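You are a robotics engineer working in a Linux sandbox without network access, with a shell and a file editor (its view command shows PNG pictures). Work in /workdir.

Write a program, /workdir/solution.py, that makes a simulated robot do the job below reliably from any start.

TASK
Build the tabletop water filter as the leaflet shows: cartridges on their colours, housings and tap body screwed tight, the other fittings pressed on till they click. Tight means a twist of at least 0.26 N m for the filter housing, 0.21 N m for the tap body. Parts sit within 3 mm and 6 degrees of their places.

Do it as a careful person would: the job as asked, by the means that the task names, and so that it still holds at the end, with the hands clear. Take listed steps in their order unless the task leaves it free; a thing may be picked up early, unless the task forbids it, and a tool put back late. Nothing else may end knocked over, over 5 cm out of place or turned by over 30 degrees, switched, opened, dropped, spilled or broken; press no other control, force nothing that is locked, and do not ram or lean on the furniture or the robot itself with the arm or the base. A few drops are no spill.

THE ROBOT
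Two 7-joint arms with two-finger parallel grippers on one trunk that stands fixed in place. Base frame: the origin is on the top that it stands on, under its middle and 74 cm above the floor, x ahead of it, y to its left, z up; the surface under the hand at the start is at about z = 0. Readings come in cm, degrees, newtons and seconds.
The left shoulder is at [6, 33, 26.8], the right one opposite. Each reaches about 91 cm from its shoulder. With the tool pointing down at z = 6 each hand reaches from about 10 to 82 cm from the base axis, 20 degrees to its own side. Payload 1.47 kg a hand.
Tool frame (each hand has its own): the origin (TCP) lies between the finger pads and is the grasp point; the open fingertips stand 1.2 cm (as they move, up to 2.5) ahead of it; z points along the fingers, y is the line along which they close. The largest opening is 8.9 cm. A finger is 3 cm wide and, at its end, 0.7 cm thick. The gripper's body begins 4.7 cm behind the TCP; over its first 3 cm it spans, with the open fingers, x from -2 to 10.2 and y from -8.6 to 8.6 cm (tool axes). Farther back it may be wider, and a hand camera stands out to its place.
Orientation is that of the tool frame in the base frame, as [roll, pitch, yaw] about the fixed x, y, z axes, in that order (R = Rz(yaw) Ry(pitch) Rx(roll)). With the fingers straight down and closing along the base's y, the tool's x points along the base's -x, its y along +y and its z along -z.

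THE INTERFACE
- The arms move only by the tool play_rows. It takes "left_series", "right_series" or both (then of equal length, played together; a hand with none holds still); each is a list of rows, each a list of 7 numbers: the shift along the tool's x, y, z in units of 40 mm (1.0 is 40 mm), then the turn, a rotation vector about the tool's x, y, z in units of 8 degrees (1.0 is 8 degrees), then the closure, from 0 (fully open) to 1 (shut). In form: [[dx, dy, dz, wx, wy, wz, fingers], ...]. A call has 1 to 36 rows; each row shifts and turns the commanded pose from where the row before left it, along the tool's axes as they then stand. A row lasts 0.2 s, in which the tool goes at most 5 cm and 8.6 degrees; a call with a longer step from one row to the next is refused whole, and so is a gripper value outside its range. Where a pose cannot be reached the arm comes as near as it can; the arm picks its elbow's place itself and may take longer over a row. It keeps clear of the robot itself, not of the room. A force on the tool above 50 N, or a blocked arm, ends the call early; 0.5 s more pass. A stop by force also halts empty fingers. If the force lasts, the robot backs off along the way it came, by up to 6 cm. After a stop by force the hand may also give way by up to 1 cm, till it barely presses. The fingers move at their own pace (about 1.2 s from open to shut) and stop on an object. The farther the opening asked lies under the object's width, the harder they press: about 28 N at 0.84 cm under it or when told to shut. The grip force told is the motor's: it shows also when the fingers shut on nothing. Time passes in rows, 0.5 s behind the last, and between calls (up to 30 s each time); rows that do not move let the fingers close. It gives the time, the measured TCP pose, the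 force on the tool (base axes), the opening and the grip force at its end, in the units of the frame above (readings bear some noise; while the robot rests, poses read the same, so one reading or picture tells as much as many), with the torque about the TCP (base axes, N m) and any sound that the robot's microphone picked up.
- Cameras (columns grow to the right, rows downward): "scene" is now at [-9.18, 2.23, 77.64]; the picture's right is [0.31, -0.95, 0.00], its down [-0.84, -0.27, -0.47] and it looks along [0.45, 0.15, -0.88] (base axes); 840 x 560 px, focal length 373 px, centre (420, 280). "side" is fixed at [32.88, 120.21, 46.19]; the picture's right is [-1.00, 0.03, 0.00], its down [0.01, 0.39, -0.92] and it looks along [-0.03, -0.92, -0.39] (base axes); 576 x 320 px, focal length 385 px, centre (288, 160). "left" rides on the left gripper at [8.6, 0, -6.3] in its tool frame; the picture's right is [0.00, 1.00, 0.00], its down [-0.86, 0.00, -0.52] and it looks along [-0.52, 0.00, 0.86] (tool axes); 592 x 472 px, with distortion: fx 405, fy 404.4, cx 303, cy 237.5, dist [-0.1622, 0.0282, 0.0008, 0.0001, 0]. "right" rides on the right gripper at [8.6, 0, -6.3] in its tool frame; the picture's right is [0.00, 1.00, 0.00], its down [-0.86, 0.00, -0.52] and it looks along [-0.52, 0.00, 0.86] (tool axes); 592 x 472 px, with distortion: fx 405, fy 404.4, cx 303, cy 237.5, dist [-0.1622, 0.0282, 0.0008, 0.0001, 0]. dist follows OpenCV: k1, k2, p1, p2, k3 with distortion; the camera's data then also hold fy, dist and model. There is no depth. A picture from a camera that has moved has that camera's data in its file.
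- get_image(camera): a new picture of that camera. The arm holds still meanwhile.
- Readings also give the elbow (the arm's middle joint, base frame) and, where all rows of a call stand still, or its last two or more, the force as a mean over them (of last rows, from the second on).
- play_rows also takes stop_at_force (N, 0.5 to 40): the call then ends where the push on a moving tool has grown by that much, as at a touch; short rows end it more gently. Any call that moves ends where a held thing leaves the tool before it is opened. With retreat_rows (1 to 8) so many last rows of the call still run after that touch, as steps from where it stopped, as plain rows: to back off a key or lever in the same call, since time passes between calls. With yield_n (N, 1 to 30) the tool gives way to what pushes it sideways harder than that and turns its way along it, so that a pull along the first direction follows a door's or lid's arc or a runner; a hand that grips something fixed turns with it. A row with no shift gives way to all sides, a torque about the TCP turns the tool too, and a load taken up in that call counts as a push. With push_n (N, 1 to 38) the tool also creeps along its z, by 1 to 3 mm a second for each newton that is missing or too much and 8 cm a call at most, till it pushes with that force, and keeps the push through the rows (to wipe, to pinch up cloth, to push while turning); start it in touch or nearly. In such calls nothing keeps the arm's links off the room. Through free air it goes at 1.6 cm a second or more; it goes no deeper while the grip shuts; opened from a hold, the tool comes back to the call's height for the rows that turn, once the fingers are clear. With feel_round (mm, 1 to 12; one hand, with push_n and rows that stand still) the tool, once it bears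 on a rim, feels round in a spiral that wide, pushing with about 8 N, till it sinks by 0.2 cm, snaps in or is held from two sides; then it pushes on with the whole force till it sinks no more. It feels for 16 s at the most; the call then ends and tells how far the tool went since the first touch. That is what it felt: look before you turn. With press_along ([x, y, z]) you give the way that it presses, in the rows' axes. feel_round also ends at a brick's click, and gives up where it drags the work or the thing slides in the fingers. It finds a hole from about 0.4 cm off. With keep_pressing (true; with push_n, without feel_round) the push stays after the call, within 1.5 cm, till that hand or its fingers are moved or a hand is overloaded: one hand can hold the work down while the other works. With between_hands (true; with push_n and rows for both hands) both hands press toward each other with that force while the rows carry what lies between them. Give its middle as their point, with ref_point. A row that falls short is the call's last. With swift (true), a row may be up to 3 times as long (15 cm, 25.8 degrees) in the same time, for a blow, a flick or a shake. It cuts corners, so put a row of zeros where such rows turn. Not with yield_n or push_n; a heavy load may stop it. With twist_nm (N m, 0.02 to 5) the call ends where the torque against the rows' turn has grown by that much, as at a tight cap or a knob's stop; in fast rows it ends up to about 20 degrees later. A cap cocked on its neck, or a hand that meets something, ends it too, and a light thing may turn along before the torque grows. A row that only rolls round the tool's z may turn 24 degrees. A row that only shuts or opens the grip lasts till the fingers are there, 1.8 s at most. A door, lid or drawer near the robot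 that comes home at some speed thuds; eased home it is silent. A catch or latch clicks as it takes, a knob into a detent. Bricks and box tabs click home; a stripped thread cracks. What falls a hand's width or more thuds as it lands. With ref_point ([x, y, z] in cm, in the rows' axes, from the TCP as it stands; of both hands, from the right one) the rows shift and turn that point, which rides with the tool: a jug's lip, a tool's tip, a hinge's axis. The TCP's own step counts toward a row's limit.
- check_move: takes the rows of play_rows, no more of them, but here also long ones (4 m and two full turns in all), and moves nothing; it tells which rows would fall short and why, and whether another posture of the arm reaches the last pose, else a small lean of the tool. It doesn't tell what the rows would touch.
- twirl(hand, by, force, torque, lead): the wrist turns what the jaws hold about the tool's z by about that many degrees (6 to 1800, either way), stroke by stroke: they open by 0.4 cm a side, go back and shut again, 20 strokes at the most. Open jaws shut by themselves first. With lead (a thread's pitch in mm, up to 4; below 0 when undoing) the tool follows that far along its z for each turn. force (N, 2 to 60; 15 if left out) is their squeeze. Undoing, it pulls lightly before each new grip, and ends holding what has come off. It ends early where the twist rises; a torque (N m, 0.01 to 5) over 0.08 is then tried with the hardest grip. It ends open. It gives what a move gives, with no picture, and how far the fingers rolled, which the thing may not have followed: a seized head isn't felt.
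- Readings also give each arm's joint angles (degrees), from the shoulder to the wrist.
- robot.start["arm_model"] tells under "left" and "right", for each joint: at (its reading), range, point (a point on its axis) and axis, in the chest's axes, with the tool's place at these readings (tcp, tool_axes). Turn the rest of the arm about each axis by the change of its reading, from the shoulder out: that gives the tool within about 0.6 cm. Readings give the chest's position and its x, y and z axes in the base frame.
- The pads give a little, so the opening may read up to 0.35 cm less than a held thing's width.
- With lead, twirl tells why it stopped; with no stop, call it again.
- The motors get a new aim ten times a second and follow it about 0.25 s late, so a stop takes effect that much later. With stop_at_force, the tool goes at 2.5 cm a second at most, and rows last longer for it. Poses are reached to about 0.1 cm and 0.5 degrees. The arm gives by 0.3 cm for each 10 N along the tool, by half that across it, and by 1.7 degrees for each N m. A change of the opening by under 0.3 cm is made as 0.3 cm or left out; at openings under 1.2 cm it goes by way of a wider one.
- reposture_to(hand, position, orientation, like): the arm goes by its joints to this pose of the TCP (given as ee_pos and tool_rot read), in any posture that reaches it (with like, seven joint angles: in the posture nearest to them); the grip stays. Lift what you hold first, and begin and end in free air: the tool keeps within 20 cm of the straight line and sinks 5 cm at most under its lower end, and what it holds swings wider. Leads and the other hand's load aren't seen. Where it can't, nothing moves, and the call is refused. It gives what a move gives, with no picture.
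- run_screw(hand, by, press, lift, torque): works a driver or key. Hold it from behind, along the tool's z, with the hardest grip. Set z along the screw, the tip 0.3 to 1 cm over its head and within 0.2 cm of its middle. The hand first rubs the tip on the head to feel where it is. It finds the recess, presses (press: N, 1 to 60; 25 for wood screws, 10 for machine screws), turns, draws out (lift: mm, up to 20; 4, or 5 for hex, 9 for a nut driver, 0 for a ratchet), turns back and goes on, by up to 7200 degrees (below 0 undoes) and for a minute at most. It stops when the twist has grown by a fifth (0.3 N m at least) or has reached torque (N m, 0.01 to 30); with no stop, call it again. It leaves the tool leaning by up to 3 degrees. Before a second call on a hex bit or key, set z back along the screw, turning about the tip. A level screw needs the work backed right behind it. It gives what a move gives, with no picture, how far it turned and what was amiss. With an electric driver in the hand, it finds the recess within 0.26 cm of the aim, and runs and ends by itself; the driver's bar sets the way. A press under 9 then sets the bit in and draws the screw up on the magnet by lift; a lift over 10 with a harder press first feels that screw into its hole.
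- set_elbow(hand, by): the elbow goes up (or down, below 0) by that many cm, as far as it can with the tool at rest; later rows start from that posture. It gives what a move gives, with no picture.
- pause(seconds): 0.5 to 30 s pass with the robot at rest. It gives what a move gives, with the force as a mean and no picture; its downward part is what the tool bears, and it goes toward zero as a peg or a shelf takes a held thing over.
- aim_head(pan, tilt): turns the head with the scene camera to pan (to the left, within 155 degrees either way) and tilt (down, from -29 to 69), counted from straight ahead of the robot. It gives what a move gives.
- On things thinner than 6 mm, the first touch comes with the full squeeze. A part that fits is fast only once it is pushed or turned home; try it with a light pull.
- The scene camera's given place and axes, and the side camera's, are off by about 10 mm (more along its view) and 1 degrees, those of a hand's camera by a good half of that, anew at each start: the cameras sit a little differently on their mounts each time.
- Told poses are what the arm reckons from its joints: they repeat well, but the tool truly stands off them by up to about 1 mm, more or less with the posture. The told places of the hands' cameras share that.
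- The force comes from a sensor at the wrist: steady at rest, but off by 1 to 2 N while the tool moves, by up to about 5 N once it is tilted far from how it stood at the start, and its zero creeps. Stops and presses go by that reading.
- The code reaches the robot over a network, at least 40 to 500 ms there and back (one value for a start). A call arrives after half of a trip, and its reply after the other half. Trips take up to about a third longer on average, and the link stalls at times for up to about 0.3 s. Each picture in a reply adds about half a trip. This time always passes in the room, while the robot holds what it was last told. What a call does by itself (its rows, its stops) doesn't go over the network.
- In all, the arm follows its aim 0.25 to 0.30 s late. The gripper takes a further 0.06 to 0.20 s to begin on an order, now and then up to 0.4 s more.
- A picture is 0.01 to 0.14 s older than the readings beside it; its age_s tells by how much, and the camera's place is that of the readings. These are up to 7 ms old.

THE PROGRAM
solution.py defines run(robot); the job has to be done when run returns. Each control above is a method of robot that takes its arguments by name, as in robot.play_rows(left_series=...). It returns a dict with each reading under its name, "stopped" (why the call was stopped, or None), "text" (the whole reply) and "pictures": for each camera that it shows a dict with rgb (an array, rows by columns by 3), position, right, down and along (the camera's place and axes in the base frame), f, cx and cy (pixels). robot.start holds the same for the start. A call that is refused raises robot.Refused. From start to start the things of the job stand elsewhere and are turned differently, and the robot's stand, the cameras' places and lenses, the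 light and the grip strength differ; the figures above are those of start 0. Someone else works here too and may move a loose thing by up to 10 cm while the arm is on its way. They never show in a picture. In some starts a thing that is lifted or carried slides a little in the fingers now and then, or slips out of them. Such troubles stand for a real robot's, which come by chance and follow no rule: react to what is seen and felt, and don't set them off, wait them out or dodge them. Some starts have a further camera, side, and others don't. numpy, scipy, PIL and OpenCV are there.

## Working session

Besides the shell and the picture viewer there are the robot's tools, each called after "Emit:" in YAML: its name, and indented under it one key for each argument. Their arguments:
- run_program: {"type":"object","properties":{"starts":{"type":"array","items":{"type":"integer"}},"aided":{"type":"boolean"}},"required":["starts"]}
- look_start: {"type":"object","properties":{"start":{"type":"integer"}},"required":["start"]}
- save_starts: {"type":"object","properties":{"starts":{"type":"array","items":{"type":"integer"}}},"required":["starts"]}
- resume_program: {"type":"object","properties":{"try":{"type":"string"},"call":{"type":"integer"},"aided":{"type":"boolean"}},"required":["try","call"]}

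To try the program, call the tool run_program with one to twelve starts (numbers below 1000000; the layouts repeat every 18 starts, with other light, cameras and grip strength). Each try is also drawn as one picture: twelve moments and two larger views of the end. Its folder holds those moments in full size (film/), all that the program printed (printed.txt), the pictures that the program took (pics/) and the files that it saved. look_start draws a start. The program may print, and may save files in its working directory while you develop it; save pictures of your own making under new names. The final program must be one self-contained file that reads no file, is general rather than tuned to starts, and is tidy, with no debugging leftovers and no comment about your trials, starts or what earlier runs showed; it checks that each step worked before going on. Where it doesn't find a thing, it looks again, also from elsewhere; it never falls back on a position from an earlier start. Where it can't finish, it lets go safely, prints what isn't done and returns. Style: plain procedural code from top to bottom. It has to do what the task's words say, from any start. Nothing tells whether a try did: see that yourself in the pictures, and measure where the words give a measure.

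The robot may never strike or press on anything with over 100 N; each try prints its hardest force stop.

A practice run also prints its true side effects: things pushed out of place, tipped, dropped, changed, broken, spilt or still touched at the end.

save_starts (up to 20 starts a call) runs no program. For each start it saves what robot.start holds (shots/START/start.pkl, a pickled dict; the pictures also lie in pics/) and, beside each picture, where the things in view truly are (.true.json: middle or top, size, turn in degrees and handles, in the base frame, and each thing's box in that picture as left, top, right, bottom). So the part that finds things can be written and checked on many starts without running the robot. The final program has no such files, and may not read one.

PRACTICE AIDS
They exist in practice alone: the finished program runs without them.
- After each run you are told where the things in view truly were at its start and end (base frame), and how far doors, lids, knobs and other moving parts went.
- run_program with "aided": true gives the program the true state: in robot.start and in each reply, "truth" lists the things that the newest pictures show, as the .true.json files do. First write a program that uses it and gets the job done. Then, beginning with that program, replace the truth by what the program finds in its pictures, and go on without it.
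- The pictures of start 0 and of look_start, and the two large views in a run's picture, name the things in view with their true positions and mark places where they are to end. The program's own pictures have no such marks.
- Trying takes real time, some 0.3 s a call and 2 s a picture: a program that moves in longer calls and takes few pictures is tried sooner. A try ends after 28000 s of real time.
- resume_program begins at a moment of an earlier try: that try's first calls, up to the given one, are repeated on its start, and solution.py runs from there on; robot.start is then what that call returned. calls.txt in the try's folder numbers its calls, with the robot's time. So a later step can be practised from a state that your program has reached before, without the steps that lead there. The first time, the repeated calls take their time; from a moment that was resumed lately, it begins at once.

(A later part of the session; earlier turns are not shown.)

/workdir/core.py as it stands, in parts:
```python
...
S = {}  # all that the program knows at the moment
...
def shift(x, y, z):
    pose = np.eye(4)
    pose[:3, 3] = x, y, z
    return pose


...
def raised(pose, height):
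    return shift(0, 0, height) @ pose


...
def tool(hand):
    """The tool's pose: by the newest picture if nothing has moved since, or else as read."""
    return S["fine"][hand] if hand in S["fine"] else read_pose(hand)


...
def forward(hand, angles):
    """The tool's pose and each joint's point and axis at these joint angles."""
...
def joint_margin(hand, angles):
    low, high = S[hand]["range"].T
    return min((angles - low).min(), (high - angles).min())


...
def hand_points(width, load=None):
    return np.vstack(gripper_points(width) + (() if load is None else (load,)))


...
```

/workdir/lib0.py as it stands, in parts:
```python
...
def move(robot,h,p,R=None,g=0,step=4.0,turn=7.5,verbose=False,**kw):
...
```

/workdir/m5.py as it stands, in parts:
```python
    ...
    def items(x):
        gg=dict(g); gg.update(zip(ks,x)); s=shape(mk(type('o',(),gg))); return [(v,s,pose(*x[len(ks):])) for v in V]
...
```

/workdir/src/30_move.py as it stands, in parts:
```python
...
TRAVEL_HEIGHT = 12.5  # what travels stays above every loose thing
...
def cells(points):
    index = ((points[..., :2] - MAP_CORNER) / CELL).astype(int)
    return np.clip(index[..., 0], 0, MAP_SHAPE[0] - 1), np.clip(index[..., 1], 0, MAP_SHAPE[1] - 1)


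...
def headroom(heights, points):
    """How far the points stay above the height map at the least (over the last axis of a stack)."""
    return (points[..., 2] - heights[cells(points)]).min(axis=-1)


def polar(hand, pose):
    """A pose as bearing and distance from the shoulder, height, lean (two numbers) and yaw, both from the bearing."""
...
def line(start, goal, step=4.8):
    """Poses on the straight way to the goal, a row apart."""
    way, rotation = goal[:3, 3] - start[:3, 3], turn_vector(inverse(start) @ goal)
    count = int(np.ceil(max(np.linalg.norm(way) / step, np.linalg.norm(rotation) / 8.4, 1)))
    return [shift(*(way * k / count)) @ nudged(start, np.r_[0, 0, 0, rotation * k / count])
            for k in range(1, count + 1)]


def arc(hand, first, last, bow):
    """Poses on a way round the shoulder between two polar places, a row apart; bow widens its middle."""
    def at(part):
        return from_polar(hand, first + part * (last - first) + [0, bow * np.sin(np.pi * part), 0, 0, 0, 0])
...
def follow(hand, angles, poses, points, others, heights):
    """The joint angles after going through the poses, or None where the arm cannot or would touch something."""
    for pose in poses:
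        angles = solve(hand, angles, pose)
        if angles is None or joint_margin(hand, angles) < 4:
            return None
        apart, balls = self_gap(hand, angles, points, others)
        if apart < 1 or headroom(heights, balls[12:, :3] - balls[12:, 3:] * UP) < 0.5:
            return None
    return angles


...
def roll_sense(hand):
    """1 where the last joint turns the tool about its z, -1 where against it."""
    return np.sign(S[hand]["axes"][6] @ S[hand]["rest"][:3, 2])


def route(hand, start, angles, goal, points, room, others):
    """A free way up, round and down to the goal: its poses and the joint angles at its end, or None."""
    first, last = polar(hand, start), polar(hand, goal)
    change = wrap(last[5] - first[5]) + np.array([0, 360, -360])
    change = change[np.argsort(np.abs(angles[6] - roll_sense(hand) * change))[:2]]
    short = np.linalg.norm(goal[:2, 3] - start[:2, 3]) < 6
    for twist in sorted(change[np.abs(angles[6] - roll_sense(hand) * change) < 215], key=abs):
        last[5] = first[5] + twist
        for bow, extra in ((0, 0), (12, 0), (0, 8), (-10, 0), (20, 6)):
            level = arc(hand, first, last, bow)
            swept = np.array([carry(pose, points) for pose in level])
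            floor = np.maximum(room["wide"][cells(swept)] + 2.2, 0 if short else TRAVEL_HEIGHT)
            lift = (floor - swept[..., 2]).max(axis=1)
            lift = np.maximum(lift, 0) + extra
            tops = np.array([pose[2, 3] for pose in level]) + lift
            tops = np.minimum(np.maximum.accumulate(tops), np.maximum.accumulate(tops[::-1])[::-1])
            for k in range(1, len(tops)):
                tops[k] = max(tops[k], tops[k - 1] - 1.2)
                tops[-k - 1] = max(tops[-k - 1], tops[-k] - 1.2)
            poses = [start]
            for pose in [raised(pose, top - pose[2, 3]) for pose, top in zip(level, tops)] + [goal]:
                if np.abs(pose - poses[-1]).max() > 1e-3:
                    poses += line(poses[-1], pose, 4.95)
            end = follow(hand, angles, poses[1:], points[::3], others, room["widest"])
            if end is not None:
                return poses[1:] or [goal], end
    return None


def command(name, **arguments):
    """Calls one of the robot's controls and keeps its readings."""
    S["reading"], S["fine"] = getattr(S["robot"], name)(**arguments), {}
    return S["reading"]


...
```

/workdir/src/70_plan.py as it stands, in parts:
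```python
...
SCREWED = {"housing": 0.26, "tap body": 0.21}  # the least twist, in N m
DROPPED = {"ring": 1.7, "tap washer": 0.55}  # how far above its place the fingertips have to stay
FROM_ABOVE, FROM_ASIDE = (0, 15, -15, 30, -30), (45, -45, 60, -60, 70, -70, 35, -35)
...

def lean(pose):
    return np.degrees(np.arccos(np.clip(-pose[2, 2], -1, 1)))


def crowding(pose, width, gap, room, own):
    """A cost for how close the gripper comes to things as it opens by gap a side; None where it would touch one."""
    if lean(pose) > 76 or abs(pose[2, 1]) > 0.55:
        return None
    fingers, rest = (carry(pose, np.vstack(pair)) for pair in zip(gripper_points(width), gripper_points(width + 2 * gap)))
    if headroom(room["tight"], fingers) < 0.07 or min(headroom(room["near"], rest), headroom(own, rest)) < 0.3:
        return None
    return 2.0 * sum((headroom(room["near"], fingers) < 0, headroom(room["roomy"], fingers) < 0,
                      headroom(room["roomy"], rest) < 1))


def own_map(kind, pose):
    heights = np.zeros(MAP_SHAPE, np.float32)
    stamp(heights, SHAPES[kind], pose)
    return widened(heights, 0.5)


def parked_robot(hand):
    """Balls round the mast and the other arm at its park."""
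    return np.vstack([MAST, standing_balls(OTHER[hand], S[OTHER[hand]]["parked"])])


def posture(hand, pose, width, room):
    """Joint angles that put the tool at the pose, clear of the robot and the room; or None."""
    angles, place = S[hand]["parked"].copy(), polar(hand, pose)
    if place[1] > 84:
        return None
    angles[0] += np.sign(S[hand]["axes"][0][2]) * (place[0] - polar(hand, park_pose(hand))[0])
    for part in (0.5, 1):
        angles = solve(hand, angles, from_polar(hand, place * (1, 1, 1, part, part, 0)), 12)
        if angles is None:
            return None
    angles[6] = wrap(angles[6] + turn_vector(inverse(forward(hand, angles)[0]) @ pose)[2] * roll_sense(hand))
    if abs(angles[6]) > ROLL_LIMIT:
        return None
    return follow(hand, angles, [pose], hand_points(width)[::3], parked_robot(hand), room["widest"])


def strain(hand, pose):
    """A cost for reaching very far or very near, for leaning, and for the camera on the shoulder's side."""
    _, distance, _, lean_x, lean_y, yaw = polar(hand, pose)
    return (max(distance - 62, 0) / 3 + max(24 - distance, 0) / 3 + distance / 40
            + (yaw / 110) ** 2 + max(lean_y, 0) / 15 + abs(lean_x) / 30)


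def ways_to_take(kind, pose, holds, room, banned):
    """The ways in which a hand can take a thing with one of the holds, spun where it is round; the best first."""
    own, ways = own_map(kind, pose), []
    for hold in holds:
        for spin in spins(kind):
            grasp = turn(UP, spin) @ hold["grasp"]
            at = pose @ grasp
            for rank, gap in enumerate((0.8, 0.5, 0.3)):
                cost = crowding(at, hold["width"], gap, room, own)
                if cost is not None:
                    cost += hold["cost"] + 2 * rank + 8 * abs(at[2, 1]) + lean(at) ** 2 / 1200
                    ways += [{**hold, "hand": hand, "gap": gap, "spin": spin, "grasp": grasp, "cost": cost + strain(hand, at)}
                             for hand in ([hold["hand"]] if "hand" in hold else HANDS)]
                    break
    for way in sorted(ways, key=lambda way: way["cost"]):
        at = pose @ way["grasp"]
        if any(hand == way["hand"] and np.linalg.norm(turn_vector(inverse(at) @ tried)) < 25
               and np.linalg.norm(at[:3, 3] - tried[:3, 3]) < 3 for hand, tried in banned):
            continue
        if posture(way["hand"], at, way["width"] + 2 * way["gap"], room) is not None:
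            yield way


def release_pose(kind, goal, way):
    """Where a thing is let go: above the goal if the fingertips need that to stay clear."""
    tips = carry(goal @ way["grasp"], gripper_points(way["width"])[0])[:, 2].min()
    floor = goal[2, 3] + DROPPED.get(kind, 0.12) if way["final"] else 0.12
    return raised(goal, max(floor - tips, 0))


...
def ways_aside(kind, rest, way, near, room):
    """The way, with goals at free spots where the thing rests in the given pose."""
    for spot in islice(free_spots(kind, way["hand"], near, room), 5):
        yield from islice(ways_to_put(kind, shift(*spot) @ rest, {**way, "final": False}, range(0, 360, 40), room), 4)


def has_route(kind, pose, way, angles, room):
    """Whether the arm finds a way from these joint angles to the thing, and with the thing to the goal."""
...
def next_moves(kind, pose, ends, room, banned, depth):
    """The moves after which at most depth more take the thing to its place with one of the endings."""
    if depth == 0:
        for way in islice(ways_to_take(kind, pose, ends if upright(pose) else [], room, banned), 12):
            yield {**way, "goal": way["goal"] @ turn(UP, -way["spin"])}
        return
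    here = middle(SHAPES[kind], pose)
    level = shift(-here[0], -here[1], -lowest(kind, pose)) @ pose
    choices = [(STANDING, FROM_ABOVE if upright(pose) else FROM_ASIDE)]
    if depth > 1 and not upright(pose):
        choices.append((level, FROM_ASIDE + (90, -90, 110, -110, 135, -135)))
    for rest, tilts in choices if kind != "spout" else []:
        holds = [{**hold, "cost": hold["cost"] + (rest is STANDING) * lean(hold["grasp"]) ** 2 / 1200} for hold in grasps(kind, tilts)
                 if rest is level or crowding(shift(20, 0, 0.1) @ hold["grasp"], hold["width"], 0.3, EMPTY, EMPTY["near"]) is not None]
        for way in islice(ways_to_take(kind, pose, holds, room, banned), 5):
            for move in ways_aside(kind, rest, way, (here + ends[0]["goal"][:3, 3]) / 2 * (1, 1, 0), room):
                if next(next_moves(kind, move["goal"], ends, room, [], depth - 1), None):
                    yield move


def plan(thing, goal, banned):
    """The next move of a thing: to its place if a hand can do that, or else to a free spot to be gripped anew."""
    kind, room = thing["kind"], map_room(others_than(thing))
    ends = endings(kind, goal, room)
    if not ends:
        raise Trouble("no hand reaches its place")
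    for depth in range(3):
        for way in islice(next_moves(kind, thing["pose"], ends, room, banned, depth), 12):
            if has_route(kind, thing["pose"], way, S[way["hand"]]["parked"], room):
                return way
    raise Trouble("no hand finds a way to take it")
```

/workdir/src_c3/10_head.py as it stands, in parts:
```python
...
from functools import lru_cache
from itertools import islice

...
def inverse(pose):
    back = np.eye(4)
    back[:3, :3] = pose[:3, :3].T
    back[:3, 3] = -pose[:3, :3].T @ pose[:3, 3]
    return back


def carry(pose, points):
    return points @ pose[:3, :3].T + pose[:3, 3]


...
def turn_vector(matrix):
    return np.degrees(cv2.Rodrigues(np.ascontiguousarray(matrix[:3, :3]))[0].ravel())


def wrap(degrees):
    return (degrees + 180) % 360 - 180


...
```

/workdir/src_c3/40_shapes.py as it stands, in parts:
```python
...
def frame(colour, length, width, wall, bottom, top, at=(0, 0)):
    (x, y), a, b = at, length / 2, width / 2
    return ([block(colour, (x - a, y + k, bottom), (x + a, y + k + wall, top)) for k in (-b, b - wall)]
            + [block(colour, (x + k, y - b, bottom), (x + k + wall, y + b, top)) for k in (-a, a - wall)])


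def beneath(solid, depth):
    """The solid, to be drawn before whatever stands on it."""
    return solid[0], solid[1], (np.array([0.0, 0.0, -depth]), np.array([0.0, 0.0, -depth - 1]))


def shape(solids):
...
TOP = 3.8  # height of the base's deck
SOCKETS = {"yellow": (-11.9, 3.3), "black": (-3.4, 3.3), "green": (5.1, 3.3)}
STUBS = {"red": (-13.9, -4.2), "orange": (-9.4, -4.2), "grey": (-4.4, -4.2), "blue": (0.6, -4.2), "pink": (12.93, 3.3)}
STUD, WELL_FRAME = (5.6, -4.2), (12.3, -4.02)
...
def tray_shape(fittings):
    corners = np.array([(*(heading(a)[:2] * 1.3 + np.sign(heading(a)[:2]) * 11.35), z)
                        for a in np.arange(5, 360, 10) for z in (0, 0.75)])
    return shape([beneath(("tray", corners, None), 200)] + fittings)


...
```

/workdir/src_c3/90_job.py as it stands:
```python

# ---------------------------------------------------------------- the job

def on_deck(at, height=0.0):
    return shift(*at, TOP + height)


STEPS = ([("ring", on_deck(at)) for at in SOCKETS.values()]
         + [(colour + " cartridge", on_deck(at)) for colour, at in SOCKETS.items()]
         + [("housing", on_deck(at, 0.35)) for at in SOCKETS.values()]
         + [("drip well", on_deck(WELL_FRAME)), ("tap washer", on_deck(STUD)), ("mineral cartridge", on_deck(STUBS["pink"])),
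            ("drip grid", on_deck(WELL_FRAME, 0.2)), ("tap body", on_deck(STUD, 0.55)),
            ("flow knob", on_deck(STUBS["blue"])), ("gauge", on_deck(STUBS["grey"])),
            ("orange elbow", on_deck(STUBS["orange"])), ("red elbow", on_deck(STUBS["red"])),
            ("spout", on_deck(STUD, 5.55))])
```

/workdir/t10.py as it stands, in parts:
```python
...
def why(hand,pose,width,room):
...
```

```bash
cd /workdir; python3 - <<'E'
s=open('src/40_shapes.py').read()
s=s.replace('''for a in np.arange(5, 360, 10) for z in (0, 0.75)])
    return shape([beneath(("tray", corners, None), 200)] + fittings)''','''for a in np.arange(5, 360, 10) for z in (0, 0.5)])
    rim = [beneath(solid, 100) for solid in frame("tray", 25.1, 25.1, 0.4, 0.5, 0.8)]
    return shape([beneath(("tray", corners, None), 200)] + rim + fittings)''')
open('src/40_shapes.py','w').write(s)
s=open('src/70_plan.py').read()
s=s.replace('"tap washer": 0.55}','"tap washer": 0.65}')
open('src/70_plan.py','w').write(s)
open('src/90_job.py','w').write('''
# ---------------------------------------------------------------- the job

def on_deck(at, height=0.0):
    return shift(*at, TOP - 0.05 + height)


STEPS = ([("ring", on_deck(at)) for at in SOCKETS.values()]
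         + [(colour + " cartridge", on_deck(at)) for colour, at in SOCKETS.items()]
         + [("housing", on_deck(at, 0.45)) for at in SOCKETS.values()]
         + [("tap washer", on_deck(STUD)), ("drip well", on_deck(WELL_FRAME)), ("mineral cartridge", on_deck(STUBS["pink"])),
            ("drip grid", on_deck(WELL_FRAME, 0.35)), ("tap body", on_deck(STUD, 0.6)),
            ("flow knob", on_deck(STUBS["blue"])), ("orange elbow", on_deck(STUBS["orange"])),
            ("red elbow", on_deck(STUBS["red"])), ("gauge", on_deck(STUBS["grey"])), ("spout", on_deck(STUD, 5.6))])
''')
E
python3 build.py; cat >> t11.py <<'E'
    for depth in range(3):
        n=0
        for w in islice(next_moves(kind,p,ends,room,[],depth),12):
            n+=1; h=w['hand']; at=p@w['grasp']; q=S[h]['parked']
            there=route(h,forward(h,q)[0],q,at,hand_points(w['width']+2*w['gap']),room,parked_robot(h))
            if n<3: print('  d',depth,h,round(lean(at)),'there',there is not None,'route',has_route(kind,p,w,q,room),w['goal'][:2,3].round(0),[why(h,raised(at,z),w['width']+2*w['gap'],room) for z in(0,6,13)])
        if n: break
E
python3 t11.py 0:tap\ b 0:ora 1:red 2:ora 3:gau 7:min 7:flo 11:yel 11:hou 11:gau | grep -v ends
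```

```text
== 0:tap b at [41.5 -3.   1.9] axis [-0.24  0.97  0.  ] base [38. 21.] -96
  above 48 free 0 reach []
  aside 224 free 0 reach [(('l', 22), 1), (('r', 22), 1)]
  level 168 free 2 reach [(('r', 22), 2)]
  d 2 right 22 there True route True [21. 13.] ['[  27.   13.   12.  141.   54.   14. -118.] m40 gap17.8 head8.8', '[  39.    2.   -2.  143.   41.   23. -105.] m38 gap18.9 head14.8', '[ 42.  -7.  -7. 141.  27.  33. -92.] m40 gap19.9 head21.8']
  d 2 right 22 there True route True [21. 13.] ['[  27.   13.   12.  141.   54.   14. -118.] m40 gap17.8 head8.8', '[  39.    2.   -2.  143.   41.   23. -105.] m38 gap18.9 head14.8', '[ 42.  -7.  -7. 141.  27.  33. -92.] m40 gap19.9 head21.8']
== 0:ora at [24.1 -3.2  1.3] axis [ 0.01 -1.   -0.  ] base [38. 21.] -96
  above 4 free 0 reach []
  aside 32 free 8 reach [(('r', 31), 4), (('l', 31), 4), (('r', 45), 2), (('r', 55), 2), (('l', 45), 2)]
  level 24 free 0 reach []
  d 1 right 45 there True route False [20. 16.] ['[ 125.  -56.  -94.  172.   43.  -17. -112.] m9 gap6.5 head8.6', '[ 101.  -42.  -64.  174.   49.    2. -100.] m7 gap5.3 head14.6', '[ 73. -46. -37. 174.  31.  21. -76.] m7 gap5.1 head21.6']
  d 1 right 45 there True route True [20. 16.] ['[ 125.  -56.  -94.  172.   43.  -17. -112.] m9 gap6.5 head8.6', '[ 101.  -42.  -64.  174.   49.    2. -100.] m7 gap5.3 head14.6', '[ 73. -46. -37. 174.  31.  21. -76.] m7 gap5.1 head21.6']
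== 1:red at [ 12.5 -20.5   0.8] axis [-0.83 -0.56 -0.  ] base [29. -8.] 106
  above 4 free 0 reach []
  aside 32 free 12 reach []
     ['[ 97.  58.  -0.  66. -29.  92. 137.] m38 gap-3.9 head7.8', 'noIK d12']
  level 24 free 8 reach [(('l', 21), 4)]
  d 2 left 21 there False route False [45. -2.] ['[ 72.  30.   5. 113.  29.  40. -92.] m68 gap1.9 head7.8', '[ 75.  23.   1. 112.  28.  47. -89.] m69 gap1.7 head13.8', '[ 77.  16.  -3. 109.  26.  56. -85.] m72 gap-0.2 head20.2']
  d 2 left 21 there False route False [45. -2.] ['[ 72.  30.   5. 113.  29.  40. -92.] m68 gap1.9 head7.8', '[ 75.  23.   1. 112.  28.  47. -89.] m69 gap1.7 head13.8', '[ 77.  16.  -3. 109.  26.  56. -85.] m72 gap-0.2 head20.2']
== 2:ora at [ 31.9 -22.6   0.8] axis [-0.99 -0.11  0.  ] base [33.  3.] -90
  above 4 free 0 reach []
  aside 32 free 0 reach []
  level 24 free 0 reach []
== 3:gau at [ 16.8 -26.5   1.7] axis [0. 0. 1.] base [ 33. -20.] -92
  above 360 free 331 reach [(('l', 30), 40)]
  aside 576 free 281 reach [(('l', 35), 25), (('l', 45), 13), (('l', 60), 1), (('r', 35), 1)]
  d 0 left 30 there False route False [ 29. -16.] ['[ 77.  29.   3. 124.   2.  -3.  -5.] m57 gap2.5 head13.6', '[ 78.  21.   2. 125.   3.   5.  -5.] m56 gap1.1 head19.6', '[ 79.  12.   1. 123.   3.  15.  -5.] m58 gap-0.1 head26.6']
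  d 0 left 30 there False route False [ 29. -16.] ['[ 90.  30. -11. 124. -11.  -3.  21.] m57 gap2.5 head13.6', '[ 87.  21.  -9. 124. -13.   6.  22.] m57 gap1.1 head19.6', '[ 83.  13.  -3. 122. -13.  16.  20.] m59 gap-0.7 head26.6']
== 7:min at [ 16.7 -39.1   1.6] axis [0.48 0.88 0.  ] base [31. 10.] -92
  above 48 free 0 reach []
  aside 336 free 72 reach [(('l', 45), 6), (('l', 55), 6), (('l', 56), 6), (('l', 46), 5), (('l', 30), 4)]
  level 252 free 69 reach [(('r', 45), 9), (('r', 46), 5)]
  d 1 left 45 there False route False [ 14. -16.] ['[ 52.  54.  32.  92.  44.  13. -94.] m64 gap2.5 head8.2', '[ 55.  45.  27.  94.  47.  18. -90.] m73 gap2.2 head14.2', '[ 61.  36.  19.  94.  48.  26. -84.] m82 gap-1.2 head21.1']
  d 1 left 45 there False route False [ 14. -16.] ['[ 52.  54.  32.  92.  44.  13. -94.] m64 gap2.5 head8.2', '[ 55.  45.  27.  94.  47.  18. -90.] m73 gap2.2 head14.2', '[ 61.  36.  19.  94.  48.  26. -84.] m82 gap-1.2 head21.1']
== 7:flo at [10.9 -5.4  1.1] axis [0. 0. 1.] base [31. 10.] -92
  above 360 free 352 reach [(('r', 0), 12), (('l', 0), 11), (('l', 15), 11), (('r', 15), 6)]
  aside 576 free 116 reach [(('r', 35), 20), (('l', 35), 20)]
  d 0 right 30 there True route False [26.  9.] ['[ 98.  -6. -35. 163.  48.  36.  41.] m18 gap3.4 head7.7', '[ 88. -22. -30. 164.  28.  44.  60.] m17 gap2.4 head13.8', '[ 82. -33. -24. 159.  20.  57.  71.] m22 gap3.7 head20.8']
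  d 0 right 30 there True route False [26.  9.] ['[105. -11. -42. 167.  51.  29.  47.] m14 gap3.6 head12.2', '[ 89. -27. -31. 168.  27.  38.  70.] m13 gap2.8 head18.1', '[ 82. -39. -24. 164.  19.  53.  81.] m17 gap4.0 head25.1']
== 11:yel at [ 6.8 22.5  4.6] axis [0. 0. 1.] base [34. -9.] -90
  above 360 free 360 reach [(('r', 30), 29), (('r', 15), 9), (('l', 30), 2)]
  aside 1728 free 1472 reach [(('r', 35), 24), (('r', 45), 15), (('r', 60), 1)]
  d 0 right 15 there False route False [38.  3.] ['[  94.   20.   -3.  118.  -18.   31. -123.] m52 gap1.2 head19.2', '[  92.   14.   -0.  116.  -16.   40. -126.] m49 gap-0.1 head25.2', '[  91.    9.    1.  110.  -14.   50. -129.] m46 gap-2.7 head32.2']
  d 0 right 15 there False route False [38.  3.] ['[  94.   20.   -3.  120.  -15.   28. -136.] m39 gap1.5 head19.2', '[  92.   13.   -0.  118.  -13.   37. -138.] m37 gap0.4 head25.2', '[  91.    8.    1.  112.  -11.   47. -141.] m34 gap-2.1 head32.2']
== 11:hou at [29.5 43.   2.8] axis [-0.94  0.34  0.  ] base [34. -9.] -90
  above 48 free 6 reach [(('l', 61), 2)]
  aside 336 free 204 reach [(('l', 22), 10), (('l', 36), 10), (('l', 28), 6), (('l', 48), 5), (('l', 41), 4)]
  level 252 free 166 reach [(('l', 0), 12), (('l', 10), 10), (('l', 20), 9), (('l', 22), 9)]
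  d 1 left 56 there False route False [18.  2.] ['[   4.  -38.  -98.  177.   28.   27. -128.] m4 gap3.9 head7.4', '[ -28.  -43.  -66.  180.   21.   42. -112.] m1 gap2.2 head13.3', '[-41. -61. -52. 179.  13.  58. -92.] m2 gap2.8 head20.3']
  d 1 left 56 there False route False [18.  2.] ['[   4.  -38.  -98.  177.   28.   27. -128.] m4 gap3.9 head7.4', '[ -28.  -43.  -66.  180.   21.   42. -112.] m1 gap2.2 head13.3', '[-41. -61. -52. 179.  13.  58. -92.] m2 gap2.8 head20.3']
== 11:gau at [ 18.5 -32.5   1.7] axis [0. 0. 1.] base [34. -9.] -90
  above 360 free 356 reach [(('l', 30), 32), (('r', 30), 8)]
  aside 576 free 354 reach [(('l', 35), 19), (('l', 45), 15), (('l', 60), 3), (('r', 35), 3)]
  d 0 left 30 there False route False [30. -4.] ['[ 69.  38.  11. 108.  13.   6. -28.] m73 gap1.1 head13.6', '[ 71.  30.   8. 108.  14.  13. -27.] m73 gap-1.3 head19.6', '[ 74.  23.   5. 106.  14.  22. -26.] m75 gap-3.3 head26.6']
  d 0 left 30 there False route False [30. -4.] ['[ 65.  39.  15. 106.  22.  10. -48.] m75 gap2.1 head13.6', '[ 68.  31.  11. 106.  23.  17. -46.] m75 gap-0.4 head19.6', '[ 72.  24.   6. 104.  22.  27. -43.] m77 gap-2.5 head26.6']
```

```bash
cd /workdir; python3 - <<'E'
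s=open('src/30_move.py').read()
a=s.index('def route('); b=s.index('def command(')
s=s[:a]+'''def lean(pose):
    return np.degrees(np.arccos(np.clip(-pose[2, 2], -1, 1)))


def exits(pose, points, room):
    """The ways out of a pose, as corners: none but straight up, or a little up and back along a leaning tool."""
    up = raised(pose, max(1.5 - headroom(room["roomy"], carry(pose, points)), 0))
    back = line(up, up @ shift(0, 0, -11), 1)
    free = lean(pose) > 10 and all(headroom(room["roomy"], carry(spot, points)) > 0.5 for spot in back)
    return [[pose], [pose, up, back[-1]]][:1 + free]


def overhead(hand, first, last, bow, extra, points, room):
    """Poses on an arc between two polar places, raised to clear all that is under them."""
    level = arc(hand, first, last, bow)
    swept = np.array([carry(pose, points) for pose in level])
    short = np.linalg.norm(level[0][:2, 3] - level[-1][:2, 3]) < 6
    floor = np.maximum(room["wide"][cells(swept)] + 2.2, 0 if short else TRAVEL_HEIGHT)
    tops = np.array([pose[2, 3] for pose in level]) + np.maximum((floor - swept[..., 2]).max(axis=1), 0) + extra
    tops = np.minimum(np.maximum.accumulate(tops), np.maximum.accumulate(tops[::-1])[::-1])
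    for k in range(1, len(tops)):
        tops[k] = max(tops[k], tops[k - 1] - 1.2)
        tops[-k - 1] = max(tops[-k - 1], tops[-k] - 1.2)
    return [raised(pose, top - pose[2, 3]) for pose, top in zip(level, tops)]


def route(hand, start, angles, goal, points, room, others):
    """A free way up, round and down to the goal: its poses and the joint angles at its end, or None."""
    for (bow, extra), out, into in product(((0, 0), (12, 0), (-10, 0), (0, 8), (20, 6)),
                                           exits(start, points, room), exits(goal, points, room)):
        first, last = polar(hand, out[-1]), polar(hand, into[-1])
        for twist in sorted(wrap(last[5] - first[5]) + np.array([0, 360, -360]), key=abs):
            if abs(angles[6] - roll_sense(hand) * twist) > 215:
                continue
            last[5], poses = first[5] + twist, [start]
            for pose in out + overhead(hand, first, last, bow, extra, points, room) + into[::-1]:
                if np.abs(pose - poses[-1]).max() > 1e-3:
                    poses += line(poses[-1], pose, 4.95)
            end = follow(hand, angles, poses[1:], points[::3], others, room["widest"])
            if end is not None:
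                return poses[1:] or [goal], end
    return None


'''+s[b:]
s=s.replace("joint_margin(hand, angles) < 4","joint_margin(hand, angles) < 6")
open('src/30_move.py','w').write(s)
s=open('src/10_head.py').read()
s=s.replace("from itertools import islice","from itertools import islice, product")
open('src/10_head.py','w').write(s)
s=open('src/70_plan.py').read()
a=s.index('def lean('); b=s.index('def crowding('); s=s[:a]+s[b:]
a=s.index('def strain('); b=s.index('def ways_to_take(')
s=s[:a]+'''def strain(hand, pose):
    """A cost for the wrist being very far from the shoulder or very near, for leaning, and for a wound-up roll."""
    *_, lean_x, lean_y, yaw = polar(hand, pose)
    reach = np.linalg.norm((pose[:3, 3] - 24 * pose[:3, 2] - S[hand]["points"][1])[:2])
    return (max(reach - 62, 0) / 3 + max(27 - reach, 0) / 1.5 + reach / 40
            + (yaw / 110) ** 2 + max(lean_y, 0) / 25 + abs(lean_x) / 30)


'''+s[b:]
s=s.replace('''    own, ways = own_map(kind, pose), []
    for hold in holds:''','''    own, ways, tried = own_map(kind, pose), [], list(banned)
    for hold in holds:''')
a=s.index('        at = pose @ way["grasp"]\n        if any(hand'); b=s.index('def release_pose')
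s=s[:a]+'''        at = pose @ way["grasp"]
        if any(hand == way["hand"] and np.linalg.norm(at[:3, 3] - other[:3, 3]) < 1.2
               and np.linalg.norm(turn_vector(inverse(at) @ other)) < 22 for hand, other in tried):
            continue
        if all(posture(way["hand"], raised(at, up), way["width"] + 2 * way["gap"], room) is not None for up in (0, 5)):
            tried.append((way["hand"], at))
            yield way


'''+s[b:]
s=s.replace("islice(ways_to_take(kind, pose, holds, room, banned), 5)","islice(ways_to_take(kind, pose, holds, room, banned), 8)")
s=s.replace('''            for move in ways_aside(kind, rest, way, (here + ends[0]["goal"][:3, 3]) / 2 * (1, 1, 0), room):
                if next(next_moves(kind, move["goal"], ends, room, [], depth - 1), None):
                    yield move
''','''            moves = ways_aside(kind, rest, way, (here + ends[0]["goal"][:3, 3]) / 2 * (1, 1, 0), room)
            yield from islice((move for move in moves if any(next_moves(kind, move["goal"], ends, room, [], depth - 1))), 2)
''')
s=s.replace("for way in islice(next_moves(kind, thing[\"pose\"], ends, room, banned, depth), 12):","for way in next_moves(kind, thing[\"pose\"], ends, room, banned, depth):")
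s=s.replace("room, banned), 12):\n            yield {**way","room, banned), 8):\n            yield {**way")
open('src/70_plan.py','w').write(s)
E
python3 build.py; (timeout 570 python3 t10.py 0 1 2 3 4 5 > /tmp/o1 2>&1 &  timeout 570 python3 t10.py 6 7 8 9 10 11 > /tmp/o2 2>&1; wait); cat /tmp/o1 /tmp/o2
```

```text
0 |rin l15/15 |rin l15/15 |rin l15/15 |yel l |bla l |gre l |hou l31/60 l |hou l48/45 l |hou l |tap l |dri r |min l45/45 l |dri l15/15 |tap r22/22 l45/45 r@-90 |flo r30/30@-140 |ora r45/45 r |red FAIL(finds ) |gau r |spo l 13s
1 |rin r |rin r |rin r |yel r |bla r |gre l |hou l30/60 r |hou l |hou l |tap r |dri r15/15 |min r20/70 l |dri r15/15 |tap r@-80 |flo r30/30@-130 |ora l45/45 r |red FAIL(finds ) |gau r |spo r 9s
2 |rin r |rin l |rin l |yel l |bla l |gre l |hou l20/70 l |hou l |hou l |tap r |dri r |min r30/60 r |dri r15/15 |tap r@-90 |flo r30/30@40 |ora FAIL(finds ) |red l6/6 l21/70 l |gau r15/15 |spo r 8s
3 |rin r15/15 |rin r15/15 |rin r15/15 |yel l |bla l |gre r |hou l20/70 r |hou r |hou r |tap r |dri r30/30 |min r46/45 r |dri r15/15 |tap r30/60 r r r LOOP |flo r30/30@40 |ora r21/21 l30/60 r |red r21/21 l45/45 r |gau l30/30 |spo r 13s
4 |rin r15/15 |rin r15/15 |rin r15/15 |yel l |bla l |gre l |hou l22/70 l |hou l |hou l |tap r |dri r |min r20/20 l30/60 r |dri r15/15 |tap r@-100 |flo l30/30@50 |ora FAIL(finds ) |red r21/21 l21/70 l |gau r15/15 |spo r 11s
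5 |rin r30/30 |rin r |rin r15/15 |yel l |bla l |gre r |hou l30/60 l |hou l |hou l |tap r15/15 |dri r |min r30/60 r |dri r15/15 |tap r l30/60 l@-80 |flo l30/30@40 |ora r45/45 l45/45 l |red r6/6 l21/70 l |gau l15/15 |spo r 13s
6 |rin r |rin r30/30 |rin r15/15 |yel l |bla l |gre l |hou l30/60 l |hou l |hou l |tap r15/15 |dri r |min r45/45 r |dri r15/15 |tap r@-90 |flo l30/30@40 |ora FAIL(finds ) |red FAIL(finds ) |gau l |spo r 9s
7 |rin l |rin l |rin r |yel l |bla l |gre l |hou l30/60 l |hou l |hou l |tap l |dri r30/30 |min l45/45 l |dri l15/15 |tap r l22/70 l@-80 |flo l l l l LOOP[6s] |ora FAIL(finds ) |red l21/21 l31/60 r |gau r15/15 |spo r 15s
8 |rin l |rin r |rin r |yel l |bla l |gre l |hou l l45/45 l |hou l |hou l |tap r |dri r |min r22/22! l20/70 r |dri r15/15 |tap r20/20 l20/70 l@-80 |flo r30/30@80 |ora r21/21 l21/70 l |red r45/45 r |gau l15/15 |spo r 12s
9 |rin l |rin l30/30 |rin r15/15 |yel l |bla l |gre l |hou l31/60 l |hou l |hou l |tap l30/30 |dri r30/30 |min l r46/45 r |dri l15/15 |tap r30/60 r15/15 l@-80 |flo r30/30@-130 |ora l31/60 r |red r6/6 r21/70 r30/30 r15/15 |gau l |spo r 16s
10 |rin r15/15 |rin r15/15 |rin l15/15 |yel l |bla l |gre l |hou l45/45 l |hou r41/60 l |hou l |tap r15/15 |dri l |min r45/45 r |dri r15/15 |tap r r l30/60 l@-80 |flo r30/30@-140 |ora FAIL(finds ) |red l21/21 l21/70 l15/15 |gau l15/15 |spo r 12s
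11 |rin l |rin l |rin r |yel r30/30 |bla l |gre l |hou l36/60 l |hou l |hou l |tap r |dri r |min r30/60 r |dri r15/15 |tap l l20/70 l@-80 |flo l30/30@40 |ora r6/6 r6/6 r6/6 r6/6 LOOP |red r21/21 r6/6 l31/60 r |gau l30/30 |spo r 18s
```

```bash
cd /workdir; wc -l src/*.py; ls runs | tail -20
```

```text
   87 src/10_head.py
  146 src/20_arm.py
  197 src/30_move.py
  140 src/40_shapes.py
  237 src/50_see.py
  173 src/60_find.py
  124 src/65_room.py
  213 src/70_plan.py
   52 src/75_survey.py
   93 src/80_handle.py
   14 src/90_job.py
 1476 total
005_start2
005_start6
005_start9
006_start0
006_start1
006_start10
006_start11
006_start2
006_start3
006_start4
006_start5
006_start6
006_start7
006_start8
006_start9
007_start1
007_start18
007_start4
007_start8
007_start9
```

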